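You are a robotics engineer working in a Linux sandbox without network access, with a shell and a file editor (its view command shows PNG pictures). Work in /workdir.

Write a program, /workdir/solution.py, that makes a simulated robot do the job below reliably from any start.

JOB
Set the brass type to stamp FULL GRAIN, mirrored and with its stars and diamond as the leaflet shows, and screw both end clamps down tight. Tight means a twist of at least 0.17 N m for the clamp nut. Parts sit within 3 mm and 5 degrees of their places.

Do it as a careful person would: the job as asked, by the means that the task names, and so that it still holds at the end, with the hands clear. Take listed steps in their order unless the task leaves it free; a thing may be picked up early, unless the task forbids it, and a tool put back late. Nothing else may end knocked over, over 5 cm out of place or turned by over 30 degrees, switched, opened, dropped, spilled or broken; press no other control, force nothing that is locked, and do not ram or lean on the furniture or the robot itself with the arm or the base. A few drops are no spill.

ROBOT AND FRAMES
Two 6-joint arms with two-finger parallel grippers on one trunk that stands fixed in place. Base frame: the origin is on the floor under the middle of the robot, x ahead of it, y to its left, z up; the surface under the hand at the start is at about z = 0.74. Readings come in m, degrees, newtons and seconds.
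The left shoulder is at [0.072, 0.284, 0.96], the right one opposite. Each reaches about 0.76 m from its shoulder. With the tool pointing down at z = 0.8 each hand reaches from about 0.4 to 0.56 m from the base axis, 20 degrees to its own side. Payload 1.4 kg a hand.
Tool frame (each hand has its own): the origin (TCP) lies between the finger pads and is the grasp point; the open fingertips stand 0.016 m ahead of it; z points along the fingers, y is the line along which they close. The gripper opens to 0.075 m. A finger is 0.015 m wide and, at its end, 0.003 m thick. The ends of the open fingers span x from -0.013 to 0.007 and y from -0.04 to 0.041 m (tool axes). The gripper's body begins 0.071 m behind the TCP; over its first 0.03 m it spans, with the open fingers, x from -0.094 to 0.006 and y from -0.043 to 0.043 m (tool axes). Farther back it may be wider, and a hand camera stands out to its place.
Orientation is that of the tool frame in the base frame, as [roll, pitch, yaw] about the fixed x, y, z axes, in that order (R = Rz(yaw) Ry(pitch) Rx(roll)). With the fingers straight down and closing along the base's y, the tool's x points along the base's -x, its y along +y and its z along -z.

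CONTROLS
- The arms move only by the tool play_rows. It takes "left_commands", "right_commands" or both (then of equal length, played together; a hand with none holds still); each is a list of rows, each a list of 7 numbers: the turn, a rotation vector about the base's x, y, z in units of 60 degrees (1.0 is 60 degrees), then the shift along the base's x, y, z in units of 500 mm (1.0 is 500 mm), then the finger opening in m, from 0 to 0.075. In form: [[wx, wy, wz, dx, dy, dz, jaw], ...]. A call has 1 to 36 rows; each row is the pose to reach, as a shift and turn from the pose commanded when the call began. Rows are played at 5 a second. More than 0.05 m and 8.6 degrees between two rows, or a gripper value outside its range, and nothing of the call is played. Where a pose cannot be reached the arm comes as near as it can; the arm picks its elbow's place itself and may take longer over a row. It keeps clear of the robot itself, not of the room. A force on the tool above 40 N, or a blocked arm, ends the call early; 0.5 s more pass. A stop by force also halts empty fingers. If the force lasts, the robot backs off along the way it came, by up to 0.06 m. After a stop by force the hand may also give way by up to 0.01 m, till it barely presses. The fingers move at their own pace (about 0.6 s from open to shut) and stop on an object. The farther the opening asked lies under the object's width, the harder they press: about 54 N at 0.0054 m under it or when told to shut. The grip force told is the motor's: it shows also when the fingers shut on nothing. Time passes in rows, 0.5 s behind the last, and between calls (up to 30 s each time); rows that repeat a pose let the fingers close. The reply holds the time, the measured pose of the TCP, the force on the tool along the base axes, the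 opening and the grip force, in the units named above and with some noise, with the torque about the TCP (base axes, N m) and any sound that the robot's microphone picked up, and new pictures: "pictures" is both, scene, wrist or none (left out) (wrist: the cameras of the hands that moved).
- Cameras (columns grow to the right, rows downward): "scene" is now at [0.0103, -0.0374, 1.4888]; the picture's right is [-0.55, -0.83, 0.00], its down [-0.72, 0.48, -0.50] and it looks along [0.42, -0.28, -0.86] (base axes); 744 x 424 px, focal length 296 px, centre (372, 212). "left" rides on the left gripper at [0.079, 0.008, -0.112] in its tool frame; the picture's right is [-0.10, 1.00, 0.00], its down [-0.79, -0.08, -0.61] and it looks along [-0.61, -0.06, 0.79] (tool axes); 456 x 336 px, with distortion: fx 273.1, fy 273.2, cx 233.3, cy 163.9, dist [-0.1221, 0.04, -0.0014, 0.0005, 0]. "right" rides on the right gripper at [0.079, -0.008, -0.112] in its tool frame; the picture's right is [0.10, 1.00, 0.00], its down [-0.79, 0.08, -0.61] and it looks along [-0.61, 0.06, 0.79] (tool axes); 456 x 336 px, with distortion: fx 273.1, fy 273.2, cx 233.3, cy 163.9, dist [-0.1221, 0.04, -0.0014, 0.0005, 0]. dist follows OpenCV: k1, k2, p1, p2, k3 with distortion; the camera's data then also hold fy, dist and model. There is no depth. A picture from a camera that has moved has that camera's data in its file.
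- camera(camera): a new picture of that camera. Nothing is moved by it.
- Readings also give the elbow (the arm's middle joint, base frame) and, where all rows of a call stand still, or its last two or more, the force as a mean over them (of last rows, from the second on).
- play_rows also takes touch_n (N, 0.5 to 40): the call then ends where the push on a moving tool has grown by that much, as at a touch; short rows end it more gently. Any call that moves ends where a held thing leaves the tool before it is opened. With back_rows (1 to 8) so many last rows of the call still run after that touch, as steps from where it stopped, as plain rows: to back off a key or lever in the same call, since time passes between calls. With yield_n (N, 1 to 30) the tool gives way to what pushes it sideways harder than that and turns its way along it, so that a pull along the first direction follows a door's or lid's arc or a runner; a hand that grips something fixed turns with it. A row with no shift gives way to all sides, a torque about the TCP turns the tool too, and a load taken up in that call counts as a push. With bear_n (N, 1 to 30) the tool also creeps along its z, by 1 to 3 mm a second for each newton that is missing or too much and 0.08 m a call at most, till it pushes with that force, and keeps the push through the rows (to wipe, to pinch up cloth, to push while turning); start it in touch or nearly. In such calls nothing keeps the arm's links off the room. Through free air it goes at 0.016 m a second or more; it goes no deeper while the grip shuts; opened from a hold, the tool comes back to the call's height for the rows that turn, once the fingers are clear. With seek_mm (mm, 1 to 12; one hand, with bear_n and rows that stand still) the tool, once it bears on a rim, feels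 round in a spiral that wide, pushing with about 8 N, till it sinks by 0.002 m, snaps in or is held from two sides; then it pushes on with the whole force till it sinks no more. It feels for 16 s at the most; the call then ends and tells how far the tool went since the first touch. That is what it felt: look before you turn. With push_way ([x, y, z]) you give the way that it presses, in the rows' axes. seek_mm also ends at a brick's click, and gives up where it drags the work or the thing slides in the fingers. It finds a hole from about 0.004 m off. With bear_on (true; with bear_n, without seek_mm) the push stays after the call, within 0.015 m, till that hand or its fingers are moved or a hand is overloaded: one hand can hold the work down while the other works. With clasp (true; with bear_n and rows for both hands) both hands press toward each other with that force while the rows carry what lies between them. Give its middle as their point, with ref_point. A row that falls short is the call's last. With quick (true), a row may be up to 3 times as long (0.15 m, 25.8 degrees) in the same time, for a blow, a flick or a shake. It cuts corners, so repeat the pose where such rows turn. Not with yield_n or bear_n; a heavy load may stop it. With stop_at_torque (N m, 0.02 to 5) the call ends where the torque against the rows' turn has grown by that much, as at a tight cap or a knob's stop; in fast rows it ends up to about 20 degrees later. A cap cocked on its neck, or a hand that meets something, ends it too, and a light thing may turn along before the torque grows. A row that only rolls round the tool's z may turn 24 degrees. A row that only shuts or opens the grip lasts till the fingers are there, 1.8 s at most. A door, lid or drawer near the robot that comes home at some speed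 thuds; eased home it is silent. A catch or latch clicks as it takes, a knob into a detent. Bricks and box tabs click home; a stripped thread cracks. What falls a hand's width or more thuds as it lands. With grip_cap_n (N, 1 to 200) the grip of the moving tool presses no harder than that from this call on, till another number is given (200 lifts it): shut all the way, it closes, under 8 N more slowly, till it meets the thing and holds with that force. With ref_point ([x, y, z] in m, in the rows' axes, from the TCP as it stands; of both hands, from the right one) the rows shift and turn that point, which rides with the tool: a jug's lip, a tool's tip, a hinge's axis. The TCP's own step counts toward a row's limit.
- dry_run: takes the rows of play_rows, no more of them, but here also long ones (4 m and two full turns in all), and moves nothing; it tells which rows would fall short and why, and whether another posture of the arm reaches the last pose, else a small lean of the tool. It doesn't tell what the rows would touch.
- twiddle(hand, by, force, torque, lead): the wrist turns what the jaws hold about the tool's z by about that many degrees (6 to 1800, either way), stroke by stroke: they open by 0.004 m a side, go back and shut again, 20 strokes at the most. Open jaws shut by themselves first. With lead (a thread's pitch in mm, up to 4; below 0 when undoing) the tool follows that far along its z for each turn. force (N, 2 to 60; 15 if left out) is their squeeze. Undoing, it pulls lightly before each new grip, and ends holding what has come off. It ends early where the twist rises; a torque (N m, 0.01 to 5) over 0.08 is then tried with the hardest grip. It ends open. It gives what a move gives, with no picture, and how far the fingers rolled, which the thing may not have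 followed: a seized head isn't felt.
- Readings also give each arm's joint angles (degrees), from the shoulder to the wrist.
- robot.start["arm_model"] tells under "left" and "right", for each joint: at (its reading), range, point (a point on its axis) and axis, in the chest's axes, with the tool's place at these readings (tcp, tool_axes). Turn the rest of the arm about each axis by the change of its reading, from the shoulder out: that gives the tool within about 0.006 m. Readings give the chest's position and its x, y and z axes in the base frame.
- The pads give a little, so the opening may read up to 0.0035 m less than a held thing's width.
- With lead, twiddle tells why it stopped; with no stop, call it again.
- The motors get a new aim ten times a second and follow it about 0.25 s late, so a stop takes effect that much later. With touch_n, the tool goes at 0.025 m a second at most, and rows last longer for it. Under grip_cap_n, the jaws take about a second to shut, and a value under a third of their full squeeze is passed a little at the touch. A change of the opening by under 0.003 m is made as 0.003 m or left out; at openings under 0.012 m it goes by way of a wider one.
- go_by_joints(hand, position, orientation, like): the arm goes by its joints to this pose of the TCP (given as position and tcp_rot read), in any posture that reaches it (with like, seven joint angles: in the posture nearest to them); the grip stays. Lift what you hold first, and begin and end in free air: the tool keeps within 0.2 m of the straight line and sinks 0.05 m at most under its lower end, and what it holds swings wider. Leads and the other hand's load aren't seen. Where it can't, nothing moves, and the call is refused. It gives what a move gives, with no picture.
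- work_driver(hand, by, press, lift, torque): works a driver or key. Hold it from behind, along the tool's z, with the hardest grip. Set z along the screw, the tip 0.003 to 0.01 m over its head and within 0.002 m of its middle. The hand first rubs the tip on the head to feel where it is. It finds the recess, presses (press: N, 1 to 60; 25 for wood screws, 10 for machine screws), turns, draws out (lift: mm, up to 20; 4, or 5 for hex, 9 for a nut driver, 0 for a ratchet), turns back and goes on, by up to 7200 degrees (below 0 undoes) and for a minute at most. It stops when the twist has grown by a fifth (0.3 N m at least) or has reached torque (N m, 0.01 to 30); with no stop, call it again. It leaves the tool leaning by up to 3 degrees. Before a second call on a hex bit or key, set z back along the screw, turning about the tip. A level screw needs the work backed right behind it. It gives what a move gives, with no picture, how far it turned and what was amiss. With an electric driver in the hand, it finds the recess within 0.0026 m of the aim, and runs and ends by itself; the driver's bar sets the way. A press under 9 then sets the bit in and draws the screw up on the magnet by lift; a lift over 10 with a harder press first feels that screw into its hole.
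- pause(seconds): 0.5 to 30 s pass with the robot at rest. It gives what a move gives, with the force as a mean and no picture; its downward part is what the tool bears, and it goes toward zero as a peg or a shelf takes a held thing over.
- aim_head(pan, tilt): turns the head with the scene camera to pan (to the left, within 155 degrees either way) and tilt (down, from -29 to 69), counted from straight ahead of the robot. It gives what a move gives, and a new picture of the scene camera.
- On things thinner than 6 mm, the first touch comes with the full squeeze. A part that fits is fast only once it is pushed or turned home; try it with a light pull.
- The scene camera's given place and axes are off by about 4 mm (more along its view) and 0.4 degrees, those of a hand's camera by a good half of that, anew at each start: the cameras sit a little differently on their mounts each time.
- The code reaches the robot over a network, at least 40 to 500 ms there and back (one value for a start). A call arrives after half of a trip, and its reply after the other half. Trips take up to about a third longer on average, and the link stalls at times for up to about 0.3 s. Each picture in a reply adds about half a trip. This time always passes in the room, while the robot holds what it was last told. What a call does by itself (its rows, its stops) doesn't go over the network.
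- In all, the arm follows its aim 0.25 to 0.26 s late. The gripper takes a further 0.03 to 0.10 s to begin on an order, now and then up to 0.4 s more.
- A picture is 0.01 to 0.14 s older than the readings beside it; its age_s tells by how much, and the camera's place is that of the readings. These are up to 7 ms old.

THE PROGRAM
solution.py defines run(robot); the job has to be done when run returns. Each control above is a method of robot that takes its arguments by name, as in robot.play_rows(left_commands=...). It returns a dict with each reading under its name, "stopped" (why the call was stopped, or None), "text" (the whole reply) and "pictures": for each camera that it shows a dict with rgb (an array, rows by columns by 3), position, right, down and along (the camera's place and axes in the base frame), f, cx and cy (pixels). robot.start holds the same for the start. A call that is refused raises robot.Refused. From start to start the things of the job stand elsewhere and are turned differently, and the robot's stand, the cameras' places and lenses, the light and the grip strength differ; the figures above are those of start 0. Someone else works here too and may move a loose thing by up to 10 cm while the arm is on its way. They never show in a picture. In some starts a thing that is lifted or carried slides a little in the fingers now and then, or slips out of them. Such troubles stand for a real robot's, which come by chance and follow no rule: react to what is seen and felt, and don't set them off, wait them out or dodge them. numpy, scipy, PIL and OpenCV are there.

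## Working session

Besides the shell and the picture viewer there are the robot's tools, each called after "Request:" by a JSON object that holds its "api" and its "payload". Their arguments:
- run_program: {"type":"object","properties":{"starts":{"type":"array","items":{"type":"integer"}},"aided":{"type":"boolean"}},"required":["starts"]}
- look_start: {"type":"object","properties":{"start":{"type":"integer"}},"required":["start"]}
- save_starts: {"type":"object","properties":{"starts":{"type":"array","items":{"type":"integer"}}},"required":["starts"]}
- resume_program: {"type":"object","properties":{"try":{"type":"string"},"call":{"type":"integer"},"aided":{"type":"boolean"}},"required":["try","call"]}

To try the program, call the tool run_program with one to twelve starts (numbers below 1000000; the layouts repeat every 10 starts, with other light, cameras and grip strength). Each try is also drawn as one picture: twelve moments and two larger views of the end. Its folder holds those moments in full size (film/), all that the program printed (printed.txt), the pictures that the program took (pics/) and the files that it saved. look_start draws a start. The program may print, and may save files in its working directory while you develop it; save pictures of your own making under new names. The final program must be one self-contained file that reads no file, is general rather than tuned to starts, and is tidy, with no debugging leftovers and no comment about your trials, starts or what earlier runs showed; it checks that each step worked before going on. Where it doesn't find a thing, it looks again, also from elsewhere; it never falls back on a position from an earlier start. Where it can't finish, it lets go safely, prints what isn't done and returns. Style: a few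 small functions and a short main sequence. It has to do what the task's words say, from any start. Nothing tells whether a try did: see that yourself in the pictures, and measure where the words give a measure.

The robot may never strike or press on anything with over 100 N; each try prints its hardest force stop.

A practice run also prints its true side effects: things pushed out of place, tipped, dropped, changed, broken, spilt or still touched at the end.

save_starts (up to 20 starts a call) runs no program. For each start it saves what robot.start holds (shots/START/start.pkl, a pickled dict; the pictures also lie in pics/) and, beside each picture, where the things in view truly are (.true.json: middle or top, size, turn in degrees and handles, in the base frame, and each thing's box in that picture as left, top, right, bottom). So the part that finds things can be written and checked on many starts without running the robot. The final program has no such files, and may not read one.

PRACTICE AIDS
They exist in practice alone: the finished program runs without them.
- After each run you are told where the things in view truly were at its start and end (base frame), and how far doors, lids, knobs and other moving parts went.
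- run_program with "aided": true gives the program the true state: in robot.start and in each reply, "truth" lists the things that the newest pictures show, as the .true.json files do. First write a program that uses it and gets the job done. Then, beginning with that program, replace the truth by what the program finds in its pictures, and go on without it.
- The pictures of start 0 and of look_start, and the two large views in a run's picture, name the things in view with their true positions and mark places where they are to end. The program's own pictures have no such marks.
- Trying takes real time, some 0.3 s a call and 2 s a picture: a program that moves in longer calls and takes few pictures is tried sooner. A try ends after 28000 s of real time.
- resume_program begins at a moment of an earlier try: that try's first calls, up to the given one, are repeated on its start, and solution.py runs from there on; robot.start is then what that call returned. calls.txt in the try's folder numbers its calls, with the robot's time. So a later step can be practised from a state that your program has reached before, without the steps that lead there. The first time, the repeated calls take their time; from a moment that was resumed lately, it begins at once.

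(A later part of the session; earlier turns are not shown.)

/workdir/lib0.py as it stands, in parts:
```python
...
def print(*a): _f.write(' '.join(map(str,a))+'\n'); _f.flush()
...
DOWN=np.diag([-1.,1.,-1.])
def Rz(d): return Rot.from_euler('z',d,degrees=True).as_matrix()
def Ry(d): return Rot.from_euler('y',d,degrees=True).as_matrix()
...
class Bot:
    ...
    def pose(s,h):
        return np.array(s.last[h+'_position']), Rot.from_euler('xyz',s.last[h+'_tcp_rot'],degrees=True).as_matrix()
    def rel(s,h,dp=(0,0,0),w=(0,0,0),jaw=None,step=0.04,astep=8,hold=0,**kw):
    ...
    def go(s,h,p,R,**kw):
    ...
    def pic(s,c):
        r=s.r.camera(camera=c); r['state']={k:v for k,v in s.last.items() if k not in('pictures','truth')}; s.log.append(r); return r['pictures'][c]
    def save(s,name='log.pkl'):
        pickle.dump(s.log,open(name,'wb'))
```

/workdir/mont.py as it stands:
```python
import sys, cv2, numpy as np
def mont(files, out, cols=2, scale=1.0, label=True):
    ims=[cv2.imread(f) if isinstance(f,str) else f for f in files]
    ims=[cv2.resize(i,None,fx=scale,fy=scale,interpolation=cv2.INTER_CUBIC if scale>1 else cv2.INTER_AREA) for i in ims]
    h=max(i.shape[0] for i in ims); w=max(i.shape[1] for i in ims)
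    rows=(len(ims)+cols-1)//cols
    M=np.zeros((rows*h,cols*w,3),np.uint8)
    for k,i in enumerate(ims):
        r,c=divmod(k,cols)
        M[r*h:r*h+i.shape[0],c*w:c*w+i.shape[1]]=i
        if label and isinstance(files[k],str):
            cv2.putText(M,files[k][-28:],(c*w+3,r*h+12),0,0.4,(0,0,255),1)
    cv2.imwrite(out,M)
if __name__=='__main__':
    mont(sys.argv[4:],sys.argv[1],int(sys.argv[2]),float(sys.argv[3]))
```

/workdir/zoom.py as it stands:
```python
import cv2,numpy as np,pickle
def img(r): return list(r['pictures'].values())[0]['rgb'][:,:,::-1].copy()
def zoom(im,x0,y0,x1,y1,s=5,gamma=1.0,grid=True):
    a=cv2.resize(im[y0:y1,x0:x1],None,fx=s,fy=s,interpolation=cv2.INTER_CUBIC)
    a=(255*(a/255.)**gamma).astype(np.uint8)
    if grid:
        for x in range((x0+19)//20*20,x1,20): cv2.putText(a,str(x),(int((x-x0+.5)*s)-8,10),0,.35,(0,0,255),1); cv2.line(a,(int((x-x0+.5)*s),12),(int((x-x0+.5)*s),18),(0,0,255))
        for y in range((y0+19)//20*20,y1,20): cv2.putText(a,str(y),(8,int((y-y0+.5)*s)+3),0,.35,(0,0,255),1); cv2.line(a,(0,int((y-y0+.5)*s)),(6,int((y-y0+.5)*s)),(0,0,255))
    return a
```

View /workdir/v/a.png

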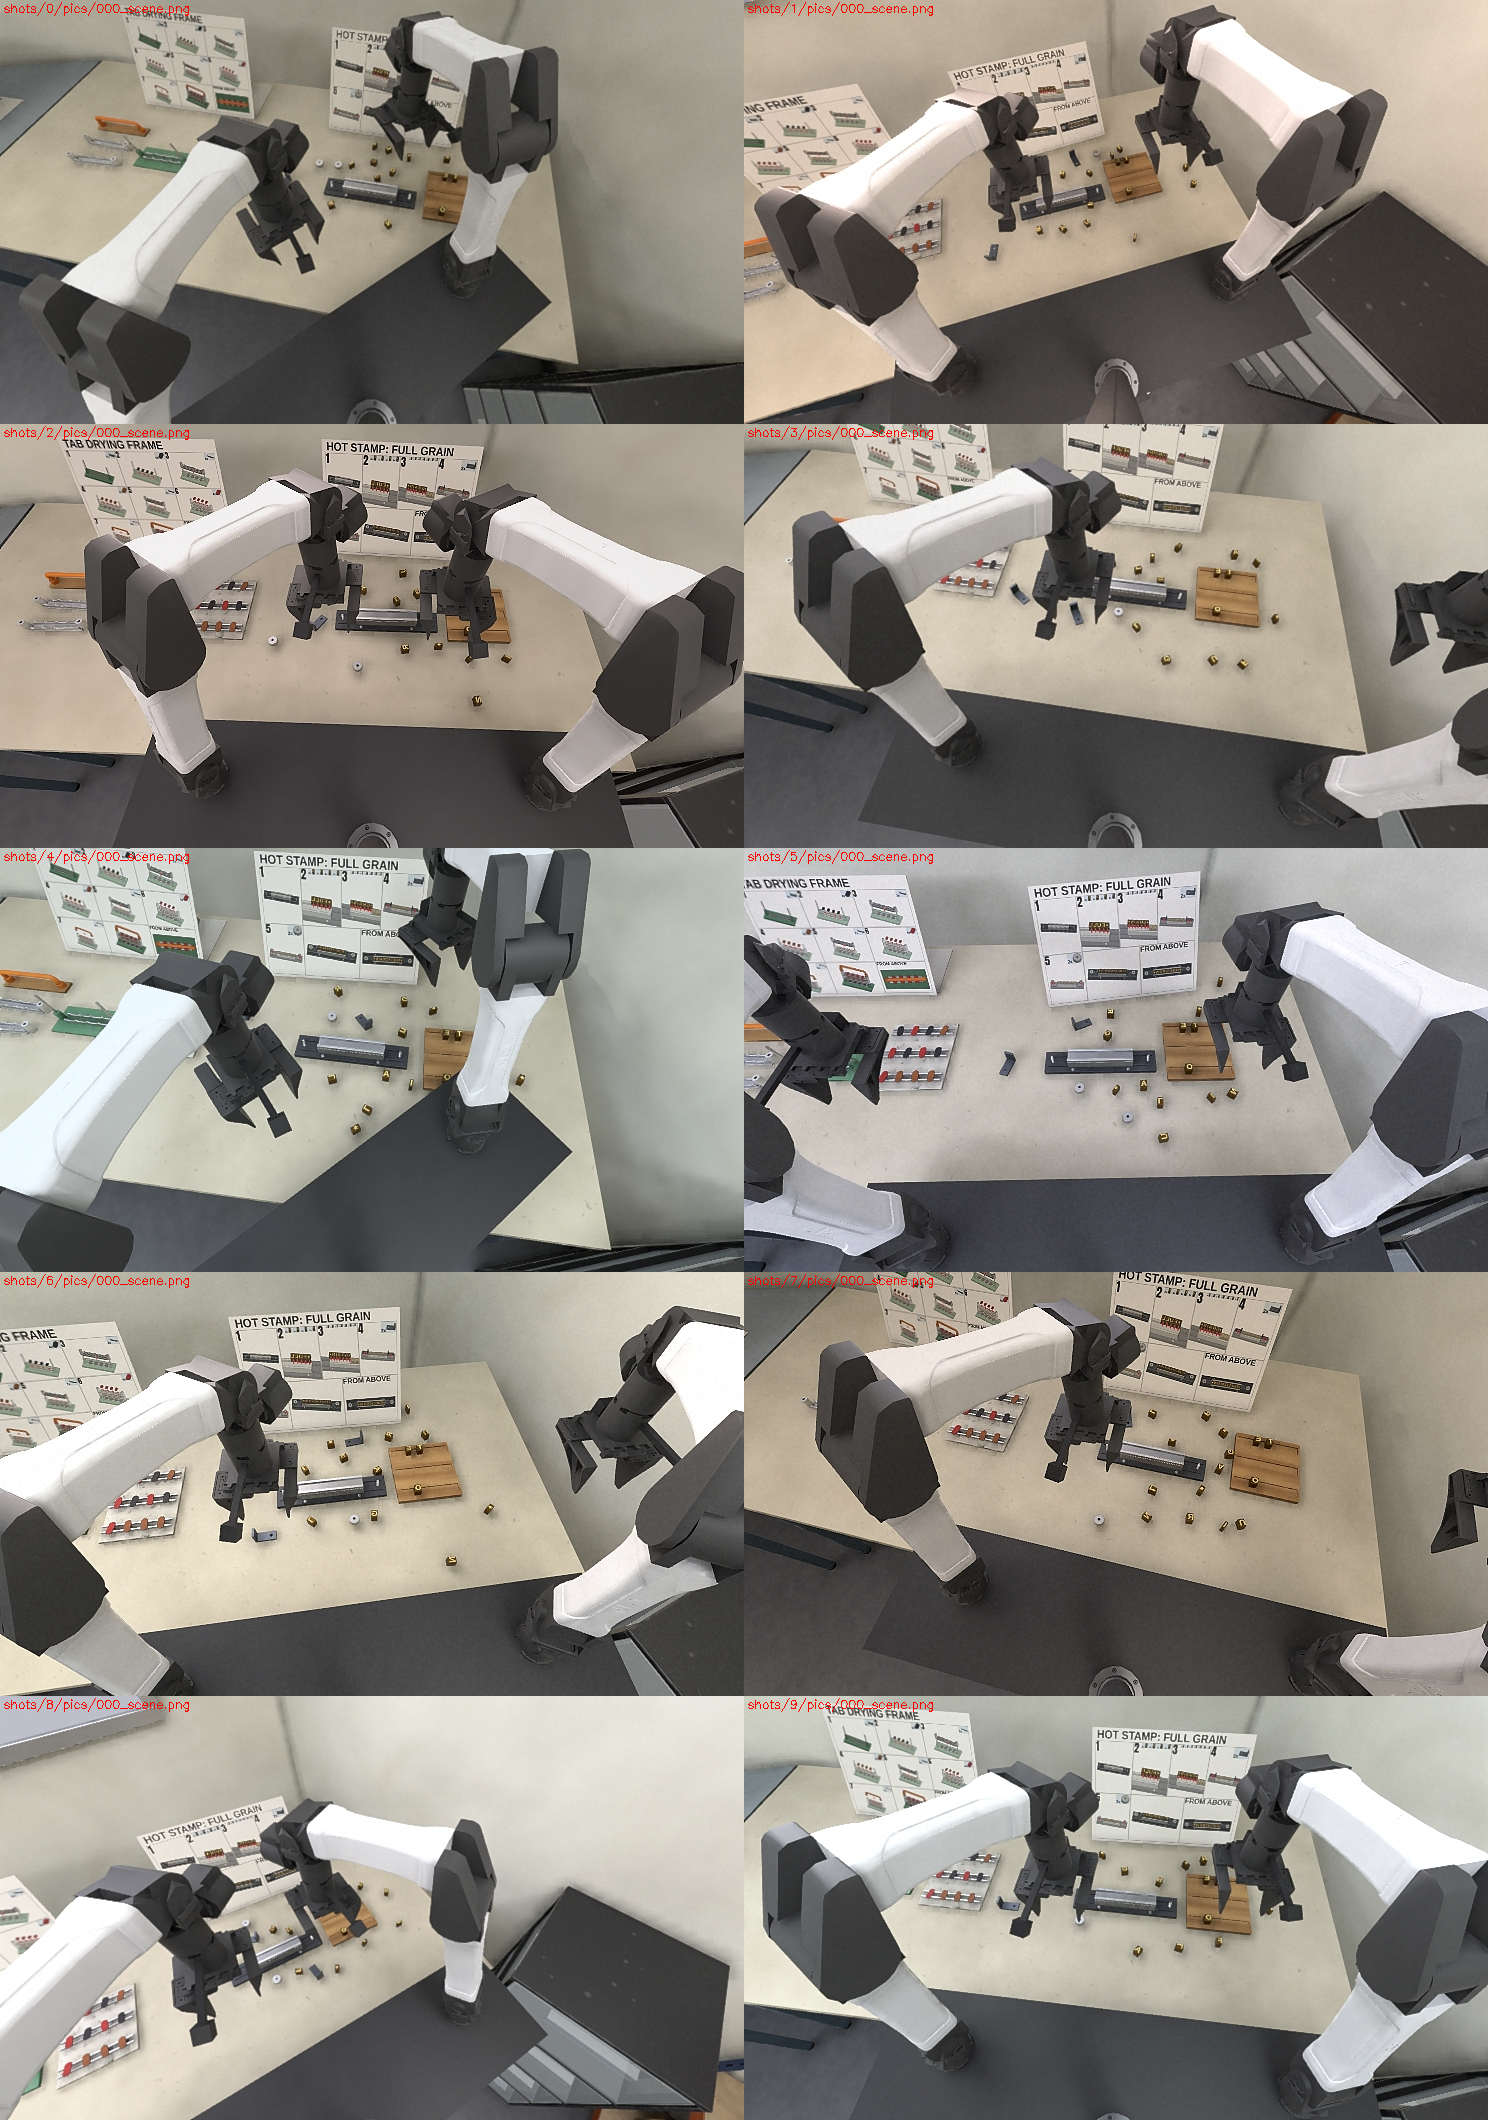

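```bash
cd /workdir && cat > body.py <<'E'
def run(robot):
    b=Bot(robot)
    for h,s in(('left',1),('right',-1)):
        p=b.pose(h)[0]
        b.go(h,[p[0],p[1],1.04],DOWN)
        b.go(h,[0.25,0.38*s,1.05],Rz(20*s)@DOWN)
    b.pic('scene')
    b.go('right',[0.22,-0.16,1.05],Rz(40)@DOWN)
    b.pic('scene')
    for h,s in(('right',-1),('left',1)):
        b.go(h,[0.36,0.25*s,0.98],DOWN,hold=2)
        for jaw in (0.075,0.05,0.02,0.0):
            b.rel(h,jaw=jaw,hold=6); b.pic(h)
        b.rel(h,jaw=0.075,hold=3)
    for p in ([0.3,-0.45,0.93],[0.25,-0.5,0.93]):
        b.go('right',p,Rz(-30)@Ry(15)@DOWN,hold=2); b.pic('right')
    b.log.append(robot.start)
    b.save()
E
cat lib0.py body.py > solution.py
```

```text
(no output)
```

Request:
{"api": "run_program", "payload": {"starts": [0,1,2,3,4,5,6,7,8,9], "aided": true}}

```text
start 0: the program ran to its end; ended at 32 s after 26 calls; force stops 0; side effects: none; picture: runs/008_start0/film.png
truly, at the start (base frame, m): star type middle [0.466, -0.489, 0.752], turned 50.0 degrees; letter f type middle [0.455, -0.358, 0.752], turned -21.0 degrees; letter u type middle [0.447, -0.411, 0.752], turned 26.0 degrees; letter l type middle [0.528, -0.453, 0.752], turned 178.0 degrees; diamond type middle [0.567, -0.426, 0.752], turned 19.0 degrees; letter g type middle [0.512, -0.384, 0.752], turned 122.0 degrees; letter a type middle [0.45, -0.192, 0.752], turned -11.0 degrees; letter i type middle [0.541, -0.32, 0.752], turned 4.0 degrees; letter n type middle [0.305, -0.292, 0.752], turned 91.0 degrees; star type middle [0.391, -0.585, 0.752], turned 142.0 degrees; end clamp middle [0.519, -0.038, 0.757], turned 89.0 degrees; end clamp middle [0.606, -0.112, 0.757], turned 107.0 degrees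; clamp nut middle [0.602, -0.238, 0.751], turned 23.0 degrees; clamp nut middle [0.563, -0.283, 0.751], turned 113.0 degrees; letter o type middle [0.25, -0.44, 0.761], turned -135.0 degrees; letter e type middle [0.338, -0.528, 0.761], turned -135.0 degrees
truly, at the end (base frame, m): star type middle [0.466, -0.489, 0.752], turned 50.0 degrees; letter f type middle [0.455, -0.358, 0.752], turned -21.0 degrees; letter u type middle [0.447, -0.411, 0.752], turned 26.0 degrees; letter l type middle [0.528, -0.453, 0.752], turned 178.0 degrees; letter l type middle [0.186, -0.658, 0.752], turned 84.0 degrees; diamond type middle [0.567, -0.426, 0.752], turned 19.0 degrees; letter g type middle [0.512, -0.384, 0.752], turned 122.0 degrees; letter a type middle [0.45, -0.192, 0.752], turned -11.0 degrees; letter i type middle [0.541, -0.32, 0.752], turned 4.0 degrees; letter n type middle [0.305, -0.292, 0.752], turned 91.0 degrees; star type middle [0.391, -0.585, 0.752], turned 142.0 degrees; end clamp middle [0.519, -0.038, 0.757], turned 89.0 degrees; end clamp middle [0.606, -0.112, 0.757], turned 107.0 degrees; clamp nut middle [0.602, -0.238, 0.751], turned 23.0 degrees; clamp nut middle [0.563, -0.283, 0.751], turned 113.0 degrees; letter o type middle [0.25, -0.44, 0.761], turned -135.0 degrees

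start 1: the program ran to its end; ended at 29 s after 26 calls; force stops 0; side effects: none; picture: runs/008_start1/film.png
truly, at the start (base frame, m): star type middle [0.559, 0.121, 0.752], turned 118.0 degrees; letter f type middle [0.428, -0.053, 0.752], turned 165.0 degrees; letter u type middle [0.369, -0.027, 0.752], turned -67.0 degrees; letter l type middle [0.479, -0.405, 0.752], turned 83.0 degrees; letter l type middle [0.624, -0.21, 0.752], turned 116.0 degrees; diamond type middle [0.603, -0.175, 0.752], turned 95.0 degrees; letter g type middle [0.409, -0.403, 0.752], turned -113.0 degrees; letter r type middle [0.388, 0.117, 0.752], turned 91.0 degrees; letter a type middle [0.37, 0.048, 0.752], turned -52.0 degrees; letter i type middle [0.281, -0.154, 0.752], turned 62.0 degrees; letter n type middle [0.571, 0.009, 0.752], turned 63.0 degrees; star type middle [0.551, -0.079, 0.752], turned 126.0 degrees; end clamp middle [0.36, 0.261, 0.757], turned -14.0 degrees; end clamp middle [0.625, -0.045, 0.757], turned -169.0 degrees; clamp nut middle [0.448, 0.222, 0.751], turned -60.0 degrees; clamp nut middle [0.626, -0.124, 0.751], turned -42.0 degrees
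truly, at the end (base frame, m): star type middle [0.559, 0.121, 0.752], turned 118.0 degrees; letter f type middle [0.428, -0.053, 0.752], turned 165.0 degrees; letter u type middle [0.369, -0.027, 0.752], turned -67.0 degrees; letter l type middle [0.479, -0.405, 0.752], turned 83.0 degrees; letter l type middle [0.624, -0.21, 0.752], turned 116.0 degrees; diamond type middle [0.603, -0.175, 0.752], turned 95.0 degrees; letter g type middle [0.409, -0.403, 0.752], turned -113.0 degrees; letter r type middle [0.388, 0.117, 0.752], turned 91.0 degrees; letter a type middle [0.37, 0.048, 0.752], turned -52.0 degrees; letter n type middle [0.571, 0.009, 0.752], turned 63.0 degrees; star type middle [0.551, -0.079, 0.752], turned 126.0 degrees; end clamp middle [0.36, 0.261, 0.757], turned -14.0 degrees; end clamp middle [0.625, -0.045, 0.757], turned -169.0 degrees; clamp nut middle [0.448, 0.222, 0.751], turned -60.0 degrees; clamp nut middle [0.626, -0.124, 0.751], turned -42.0 degrees; painted tab middle [0.432, 0.438, 0.757], turned -85.0 degrees

start 2: the program ran to its end; ended at 29 s after 26 calls; force stops 0; side effects: none; picture: runs/008_start2/film.png
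truly, at the start (base frame, m): star type middle [0.617, 0.07, 0.752], turned -69.0 degrees; letter f type middle [0.567, 0.049, 0.752], turned -22.0 degrees; letter u type middle [0.634, -0.067, 0.752], turned 11.0 degrees; letter l type middle [0.534, -0.048, 0.752], turned 121.0 degrees; letter l type middle [0.639, -0.223, 0.752], turned 54.0 degrees; diamond type middle [0.395, -0.156, 0.752], turned -178.0 degrees; letter g type middle [0.561, -0.107, 0.752], turned -55.0 degrees; letter r type middle [0.385, -0.069, 0.752], turned 10.0 degrees; letter a type middle [0.615, -0.304, 0.752], turned -70.0 degrees; letter i type middle [0.366, -0.326, 0.752], turned 149.0 degrees; letter n type middle [0.253, -0.238, 0.752], turned 97.0 degrees; star type middle [0.364, -0.234, 0.752], turned -142.0 degrees; end clamp middle [0.461, 0.164, 0.757], turned -34.0 degrees; end clamp middle [0.538, 0.127, 0.757], turned -68.0 degrees; clamp nut middle [0.394, 0.274, 0.751], turned -112.0 degrees; clamp nut middle [0.33, 0.05, 0.751], turned -140.0 degrees
truly, at the end (base frame, m): star type middle [0.617, 0.07, 0.752], turned -69.0 degrees; letter f type middle [0.567, 0.049, 0.752], turned -22.0 degrees; letter u type middle [0.634, -0.067, 0.752], turned 11.0 degrees; letter l type middle [0.534, -0.048, 0.752], turned 121.0 degrees; letter l type middle [0.639, -0.223, 0.752], turned 54.0 degrees; diamond type middle [0.395, -0.156, 0.752], turned -178.0 degrees; letter g type middle [0.561, -0.107, 0.752], turned -55.0 degrees; letter r type middle [0.385, -0.069, 0.752], turned 10.0 degrees; letter a type middle [0.615, -0.304, 0.752], turned -70.0 degrees; letter i type middle [0.366, -0.326, 0.752], turned 149.0 degrees; letter n type middle [0.253, -0.238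, 0.752], turned 97.0 degrees; star type middle [0.364, -0.234, 0.752], turned -142.0 degrees; end clamp middle [0.461, 0.164, 0.757], turned -34.0 degrees; end clamp middle [0.538, 0.127, 0.757], turned -68.0 degrees; clamp nut middle [0.394, 0.274, 0.751], turned -112.0 degrees; clamp nut middle [0.33, 0.05, 0.751], turned -140.0 degrees

start 3: the program ran to its end; ended at 30 s after 26 calls; force stops 0; side effects: none; picture: runs/008_start3/film.png
truly, at the start (base frame, m): star type middle [0.611, 0.107, 0.752], turned -45.0 degrees; letter f type middle [0.353, -0.252, 0.752], turned 140.0 degrees; letter u type middle [0.353, -0.18, 0.752], turned 128.0 degrees; letter l type middle [0.416, 0.015, 0.752], turned 135.0 degrees; letter l type middle [0.597, 0.032, 0.752], turned -156.0 degrees; diamond type middle [0.493, -0.338, 0.752], turned -80.0 degrees; letter g type middle [0.336, -0.067, 0.752], turned 25.0 degrees; letter r type middle [0.567, -0.033, 0.752], turned 8.0 degrees; letter a type middle [0.694, -0.236, 0.752], turned -83.0 degrees; letter i type middle [0.672, -0.297, 0.752], turned 120.0 degrees; letter n type middle [0.695, -0.074, 0.752], turned 55.0 degrees; star type middle [0.646, -0.003, 0.752], turned 96.0 degrees; end clamp middle [0.466, 0.336, 0.757], turned -126.0 degrees; end clamp middle [0.429, 0.173, 0.757], turned -151.0 degrees; clamp nut middle [0.449, 0.067, 0.751], turned -95.0 degrees; clamp nut middle [0.465, 0.253, 0.751], turned 9.0 degrees
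truly, at the end (base frame, m): star type middle [0.611, 0.107, 0.752], turned -45.0 degrees; letter f type middle [0.353, -0.252, 0.752], turned 140.0 degrees; letter u type middle [0.353, -0.18, 0.752], turned 128.0 degrees; letter l type middle [0.416, 0.015, 0.752], turned 135.0 degrees; letter l type middle [0.597, 0.032, 0.752], turned -156.0 degrees; diamond type middle [0.493, -0.338, 0.752], turned -80.0 degrees; letter g type middle [0.336, -0.067, 0.752], turned 25.0 degrees; letter r type middle [0.567, -0.033, 0.752], turned 8.0 degrees; letter a type middle [0.694, -0.236, 0.752], turned -83.0 degrees; letter i type middle [0.672, -0.297, 0.752], turned 120.0 degrees; letter n type middle [0.695, -0.074, 0.752], turned 55.0 degrees; star type middle [0.646, -0.003, 0.752], turned 96.0 degrees; end clamp middle [0.466, 0.336, 0.757], turned -126.0 degrees; end clamp middle [0.429, 0.173, 0.757], turned -151.0 degrees; clamp nut middle [0.449, 0.067, 0.751], turned -95.0 degrees; clamp nut middle [0.465, 0.253, 0.751], turned 9.0 degrees

start 4: the program ran to its end; ended at 42 s after 26 calls; force stops 0; side effects: none; picture: runs/008_start4/film.png
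truly, at the start (base frame, m): star type middle [0.085, -0.542, 0.752], turned 28.0 degrees; letter u type middle [0.354, -0.408, 0.752], turned -67.0 degrees; letter l type middle [0.354, -0.194, 0.752], turned -22.0 degrees; letter l type middle [0.243, -0.213, 0.752], turned 112.0 degrees; diamond type middle [0.359, -0.516, 0.752], turned 163.0 degrees; letter g type middle [0.428, -0.475, 0.752], turned 60.0 degrees; letter r type middle [0.564, -0.356, 0.752], turned -86.0 degrees; letter a type middle [0.284, -0.299, 0.752], turned -139.0 degrees; letter i type middle [0.231, -0.33, 0.752], turned 40.0 degrees; star type middle [0.223, -0.166, 0.752], turned 174.0 degrees; end clamp middle [0.656, -0.111, 0.757], turned 43.0 degrees; end clamp middle [0.445, -0.354, 0.757], turned -3.0 degrees; clamp nut middle [0.5, -0.294, 0.751], turned -175.0 degrees; clamp nut middle [0.51, -0.098, 0.751], turned 47.0 degrees; letter e type middle [0.28, -0.485, 0.761], turned -133.0 degrees; letter t type middle [0.259, -0.508, 0.761], turned -133.0 degrees
truly, at the end (base frame, m): star type middle [0.085, -0.542, 0.752], turned 28.0 degrees; letter f type middle [0.215, -0.695, 0.752], turned -15.0 degrees; letter u type middle [0.354, -0.408, 0.752], turned -67.0 degrees; letter l type middle [0.354, -0.194, 0.752], turned -22.0 degrees; letter l type middle [0.243, -0.213, 0.752], turned 112.0 degrees; diamond type middle [0.359, -0.516, 0.752], turned 163.0 degrees; letter g type middle [0.428, -0.475, 0.752], turned 60.0 degrees; letter r type middle [0.564, -0.356, 0.752], turned -86.0 degrees; letter a type middle [0.284, -0.299, 0.752], turned -139.0 degrees; letter i type middle [0.231, -0.33, 0.752], turned 40.0 degrees; letter n type middle [0.143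, -0.543, 0.752], turned -17.0 degrees; star type middle [0.223, -0.166, 0.752], turned 174.0 degrees; end clamp middle [0.656, -0.111, 0.757], turned 43.0 degrees; end clamp middle [0.445, -0.354, 0.757], turned -3.0 degrees; clamp nut middle [0.5, -0.294, 0.751], turned -175.0 degrees; clamp nut middle [0.51, -0.098, 0.751], turned 47.0 degrees

start 5: the program ran to its end; ended at 29 s after 26 calls; force stops 0; side effects: none; picture: runs/008_start5/film.png
truly, at the start (base frame, m): star type middle [0.73, -0.314, 0.752], turned 74.0 degrees; letter f type middle [0.618, -0.285, 0.752], turned -20.0 degrees; letter u type middle [0.27, -0.109, 0.752], turned 11.0 degrees; letter l type middle [0.354, -0.109, 0.752], turned 88.0 degrees; diamond type middle [0.389, -0.007, 0.752], turned 54.0 degrees; letter g type middle [0.547, 0.012, 0.752], turned -124.0 degrees; letter r type middle [0.619, 0.003, 0.752], turned 175.0 degrees; letter a type middle [0.4, -0.073, 0.752], turned -89.0 degrees; letter i type middle [0.364, -0.229, 0.752], turned 123.0 degrees; letter n type middle [0.374, -0.281, 0.752], turned 146.0 degrees; star type middle [0.623, -0.237, 0.752], turned 78.0 degrees; end clamp middle [0.463, 0.262, 0.757], turned 162.0 degrees; end clamp middle [0.591, 0.08, 0.757], turned -66.0 degrees; clamp nut middle [0.393, 0.079, 0.751], turned -24.0 degrees; clamp nut middle [0.318, -0.032, 0.751], turned 54.0 degrees; letter o type middle [0.438, -0.184, 0.761], turned -90.0 degrees
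truly, at the end (base frame, m): star type middle [0.73, -0.314, 0.752], turned 74.0 degrees; letter f type middle [0.618, -0.285, 0.752], turned -20.0 degrees; letter u type middle [0.27, -0.109, 0.752], turned 11.0 degrees; letter l type middle [0.354, -0.109, 0.752], turned 88.0 degrees; letter l type middle [0.544, -0.336, 0.752], turned -155.0 degrees; diamond type middle [0.389, -0.007, 0.752], turned 54.0 degrees; letter g type middle [0.547, 0.012, 0.752], turned -124.0 degrees; letter r type middle [0.619, 0.003, 0.752], turned 175.0 degrees; letter a type middle [0.4, -0.073, 0.752], turned -89.0 degrees; letter i type middle [0.364, -0.229, 0.752], turned 123.0 degrees; letter n type middle [0.374, -0.281, 0.752], turned 146.0 degrees; star type middle [0.623, -0.237, 0.752], turned 78.0 degrees; end clamp middle [0.463, 0.262, 0.757], turned 162.0 degrees; end clamp middle [0.591, 0.08, 0.757], turned -66.0 degrees; clamp nut middle [0.393, 0.079, 0.751], turned -24.0 degrees; clamp nut middle [0.318, -0.032, 0.751], turned 54.0 degrees

start 6: the program ran to its end; ended at 31 s after 26 calls; force stops 0; side effects: none; picture: runs/008_start6/film.png
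truly, at the start (base frame, m): star type middle [0.617, 0.022, 0.752], turned 5.0 degrees; letter f type middle [0.567, -0.01, 0.752], turned 24.0 degrees; letter u type middle [0.617, -0.244, 0.752], turned 112.0 degrees; letter l type middle [0.541, 0.094, 0.752], turned 119.0 degrees; letter l type middle [0.39, 0.083, 0.752], turned 138.0 degrees; diamond type middle [0.532, 0.18, 0.752], turned 112.0 degrees; letter g type middle [0.386, -0.068, 0.752], turned -100.0 degrees; letter r type middle [0.624, -0.142, 0.752], turned -31.0 degrees; letter a type middle [0.512, -0.093, 0.752], turned -153.0 degrees; letter i type middle [0.72, -0.214, 0.752], turned -80.0 degrees; letter n type middle [0.25, -0.224, 0.752], turned -4.0 degrees; star type middle [0.366, -0.349, 0.752], turned 36.0 degrees; end clamp middle [0.369, 0.193, 0.757], turned -89.0 degrees; end clamp middle [0.625, -0.044, 0.757], turned 97.0 degrees; clamp nut middle [0.379, -0.018, 0.751], turned 162.0 degrees; clamp nut middle [0.522, 0.237, 0.751], turned 141.0 degrees
truly, at the end (base frame, m): star type middle [0.617, 0.022, 0.752], turned 5.0 degrees; letter f type middle [0.567, -0.01, 0.752], turned 24.0 degrees; letter u type middle [0.617, -0.244, 0.752], turned 112.0 degrees; letter l type middle [0.541, 0.094, 0.752], turned 119.0 degrees; letter l type middle [0.39, 0.083, 0.752], turned 138.0 degrees; diamond type middle [0.532, 0.18, 0.752], turned 112.0 degrees; letter g type middle [0.386, -0.068, 0.752], turned -100.0 degrees; letter r type middle [0.624, -0.142, 0.752], turned -31.0 degrees; letter a type middle [0.512, -0.093, 0.752], turned -153.0 degrees; letter i type middle [0.72, -0.214, 0.752], turned -80.0 degrees; letter n type middle [0.25, -0.224, 0.752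], turned -4.0 degrees; star type middle [0.366, -0.349, 0.752], turned 36.0 degrees; end clamp middle [0.369, 0.193, 0.757], turned -89.0 degrees; end clamp middle [0.625, -0.044, 0.757], turned 97.0 degrees; clamp nut middle [0.379, -0.018, 0.751], turned 162.0 degrees; clamp nut middle [0.522, 0.237, 0.751], turned 141.0 degrees

start 7: the program ran to its end; ended at 37 s after 26 calls; force stops 0; side effects: none; picture: runs/008_start7/film.png
truly, at the start (base frame, m): star type middle [0.594, -0.141, 0.752], turned -39.0 degrees; letter f type middle [0.64, -0.09, 0.752], turned 145.0 degrees; letter u type middle [0.345, -0.205, 0.752], turned 112.0 degrees; letter l type middle [0.612, 0.055, 0.752], turned 159.0 degrees; letter l type middle [0.382, 0.011, 0.752], turned 171.0 degrees; diamond type middle [0.532, -0.013, 0.752], turned -3.0 degrees; letter g type middle [0.531, -0.163, 0.752], turned -172.0 degrees; letter r type middle [0.331, -0.087, 0.752], turned -87.0 degrees; letter a type middle [0.482, -0.142, 0.752], turned 73.0 degrees; letter i type middle [0.33, -0.167, 0.752], turned -115.0 degrees; letter n type middle [0.31, 0.011, 0.752], turned 154.0 degrees; star type middle [0.409, -0.104, 0.752], turned -111.0 degrees; end clamp middle [0.504, 0.288, 0.757], turned 83.0 degrees; end clamp middle [0.584, 0.118, 0.757], turned -163.0 degrees; clamp nut middle [0.275, 0.117, 0.751], turned 62.0 degrees; clamp nut middle [0.553, 0.22, 0.751], turned -44.0 degrees
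truly, at the end (base frame, m): star type middle [0.594, -0.141, 0.752], turned -39.0 degrees; letter f type middle [0.64, -0.09, 0.752], turned 145.0 degrees; letter u type middle [0.345, -0.205, 0.752], turned 112.0 degrees; letter l type middle [0.612, 0.055, 0.752], turned 159.0 degrees; letter l type middle [0.382, 0.011, 0.752], turned 171.0 degrees; diamond type middle [0.532, -0.013, 0.752], turned -3.0 degrees; letter g type middle [0.531, -0.163, 0.752], turned -172.0 degrees; letter r type middle [0.331, -0.087, 0.752], turned -87.0 degrees; letter a type middle [0.482, -0.142, 0.752], turned 73.0 degrees; letter i type middle [0.33, -0.167, 0.752], turned -115.0 degrees; letter n type middle [0.31, 0.011, 0.752], turned 154.0 degrees; star type middle [0.409, -0.104, 0.752], turned -111.0 degrees; end clamp middle [0.504, 0.288, 0.757], turned 83.0 degrees; end clamp middle [0.584, 0.118, 0.757], turned -163.0 degrees; clamp nut middle [0.275, 0.117, 0.751], turned 62.0 degrees; clamp nut middle [0.553, 0.22, 0.751], turned -44.0 degrees

start 8: the program ran to its end; ended at 29 s after 26 calls; force stops 0; side effects: none; picture: runs/008_start8/film.png
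truly, at the start (base frame, m): star type middle [0.644, -0.081, 0.752], turned -28.0 degrees; letter f type middle [0.389, -0.01, 0.752], turned 156.0 degrees; letter u type middle [0.534, -0.035, 0.752], turned 103.0 degrees; letter l type middle [0.566, 0.192, 0.752], turned 153.0 degrees; letter l type middle [0.73, -0.244, 0.752], turned 118.0 degrees; diamond type middle [0.374, -0.223, 0.752], turned 24.0 degrees; letter g type middle [0.565, 0.009, 0.752], turned 46.0 degrees; letter r type middle [0.512, -0.39, 0.752], turned 53.0 degrees; letter a type middle [0.67, -0.124, 0.752], turned -3.0 degrees; letter i type middle [0.378, -0.356, 0.752], turned -178.0 degrees; letter n type middle [0.584, -0.324, 0.752], turned -143.0 degrees; star type middle [0.339, -0.111, 0.752], turned -118.0 degrees; end clamp middle [0.365, -0.053, 0.757], turned 10.0 degrees; end clamp middle [0.57, 0.082, 0.757], turned 68.0 degrees; clamp nut middle [0.628, 0.078, 0.751], turned -68.0 degrees; clamp nut middle [0.395, 0.052, 0.751], turned -172.0 degrees
truly, at the end (base frame, m): star type middle [0.644, -0.081, 0.752], turned -28.0 degrees; letter f type middle [0.389, -0.01, 0.752], turned 156.0 degrees; letter u type middle [0.534, -0.035, 0.752], turned 103.0 degrees; letter l type middle [0.566, 0.192, 0.752], turned 153.0 degrees; letter l type middle [0.73, -0.244, 0.752], turned 118.0 degrees; diamond type middle [0.374, -0.223, 0.752], turned 24.0 degrees; letter g type middle [0.565, 0.009, 0.752], turned 46.0 degrees; letter r type middle [0.512, -0.39, 0.752], turned 53.0 degrees; letter a type middle [0.67, -0.124, 0.752], turned -3.0 degrees; letter i type middle [0.378, -0.356, 0.752], turned -178.0 degrees; letter n type middle [0.584, -0.324, 0.752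], turned -143.0 degrees; star type middle [0.339, -0.111, 0.752], turned -118.0 degrees; end clamp middle [0.365, -0.053, 0.757], turned 10.0 degrees; end clamp middle [0.57, 0.082, 0.757], turned 68.0 degrees; clamp nut middle [0.628, 0.078, 0.751], turned -68.0 degrees; clamp nut middle [0.395, 0.052, 0.751], turned -172.0 degrees

start 9: the program ran to its end; ended at 42 s after 26 calls; force stops 0; side effects: none; picture: runs/008_start9/film.png
truly, at the start (base frame, m): star type middle [0.613, -0.129, 0.752], turned 134.0 degrees; letter f type middle [0.381, -0.212, 0.752], turned -94.0 degrees; letter u type middle [0.635, -0.264, 0.752], turned 141.0 degrees; letter l type middle [0.354, -0.114, 0.752], turned -10.0 degrees; letter l type middle [0.538, -0.357, 0.752], turned -114.0 degrees; diamond type middle [0.621, 0.113, 0.752], turned 149.0 degrees; letter g type middle [0.572, 0.042, 0.752], turned -166.0 degrees; letter r type middle [0.636, -0.18, 0.752], turned -79.0 degrees; letter a type middle [0.333, -0.014, 0.752], turned -124.0 degrees; letter i type middle [0.49, -0.348, 0.752], turned 121.0 degrees; letter n type middle [0.546, -0.057, 0.752], turned 66.0 degrees; star type middle [0.616, -0.318, 0.752], turned -19.0 degrees; end clamp middle [0.427, 0.336, 0.757], turned -90.0 degrees; end clamp middle [0.505, 0.272, 0.757], turned -61.0 degrees; clamp nut middle [0.596, 0.179, 0.751], turned -20.0 degrees; clamp nut middle [0.398, 0.14, 0.751], turned -130.0 degrees
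truly, at the end (base frame, m): star type middle [0.613, -0.129, 0.752], turned 134.0 degrees; letter f type middle [0.381, -0.212, 0.752], turned -94.0 degrees; letter u type middle [0.635, -0.264, 0.752], turned 141.0 degrees; letter l type middle [0.354, -0.114, 0.752], turned -10.0 degrees; letter l type middle [0.538, -0.357, 0.752], turned -114.0 degrees; diamond type middle [0.621, 0.113, 0.752], turned 149.0 degrees; letter g type middle [0.572, 0.042, 0.752], turned -166.0 degrees; letter r type middle [0.636, -0.18, 0.752], turned -79.0 degrees; letter a type middle [0.333, -0.014, 0.752], turned -124.0 degrees; letter i type middle [0.49, -0.348, 0.752], turned 121.0 degrees; letter n type middle [0.546, -0.057, 0.752], turned 66.0 degrees; star type middle [0.616, -0.318, 0.752], turned -19.0 degrees; end clamp middle [0.427, 0.336, 0.757], turned -90.0 degrees; end clamp middle [0.505, 0.272, 0.757], turned -61.0 degrees; clamp nut middle [0.596, 0.179, 0.751], turned -20.0 degrees; clamp nut middle [0.398, 0.14, 0.751], turned -130.0 degrees
```

```bash
cd /workdir && cut -c1-170 runs/008_start9/out.txt | head -14; python - <<'E'
import pickle,numpy as np,cv2
from mont import mont
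from zoom import img
ims=[]
for s in (0,4,8):
    L=pickle.load(open(f'runs/008_start{s}/log.pkl','rb'))
    ims+=[img(L[0]),img(L[1])]
mont(ims,'v/a.png',2,1)
L=pickle.load(open(f'runs/008_start2/log.pkl','rb'))
mont([(255*(img(r)/255.)**.55).astype(np.uint8) for r in L[2:6]],'v/b.png',2,2)
print([r['state']['right_opening'] for r in L[2:6]])
E
```

```text
unreachable left [0.2995 0.1489 1.04  ] -2.5854090128167257 [28.05675008 12.44192239 76.9726686  90.58540901 90.         28.05675008]
unreachable left [0.25 0.38 1.05] -3.5555535134492686 [-22.33534917  -2.85946479  91.30391128  91.55555351  90.
  -2.33534917]
unreachable right [ 0.3481 -0.1906  1.04  ] -4.656906573602143 [18.23285729 19.40215269 67.94094074 92.65690657 90.         18.23285729]
unreachable right [ 0.25 -0.38  1.05] -3.5555535134492686 [-22.33534917  -2.85946479  91.30391128  91.55555351  90.
  -2.33534917]
unreachable right [ 0.22 -0.16  1.05] -3.498485581629083 [40.98258111 -1.46555909 89.96707351 91.49848558 90.          0.98258111]
right go [ 0.36 -0.25  0.98] err mm [ 1.5  2.1 -1.2] deg [-0.  -0.3 -0.3] F [-1.2, -1.0, -0.8] t 3.0 m 10
left go [0.36 0.25 0.98] err mm [-1.3 -0.8  1. ] deg [ 0.3 -0.2  0.2] F [-2.3, -0.7, -1.3] t 20.5 m 10
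right go [ 0.3  -0.45  0.93] err mm [ 0.3 -5.7  0.8] deg [ 0.3 -0.1  0.2] F [-2.4, 1.9, -0.5] t 38.5 m 7
right go [ 0.25 -0.5   0.93] err mm [-2.3  1.4 -1.1] deg [ 0.5  0.5 -0.2] F [1.7, -1.5, 0.6] t 41.0 m 8
[0.0751, 0.05, 0.0201, 0.0]
```

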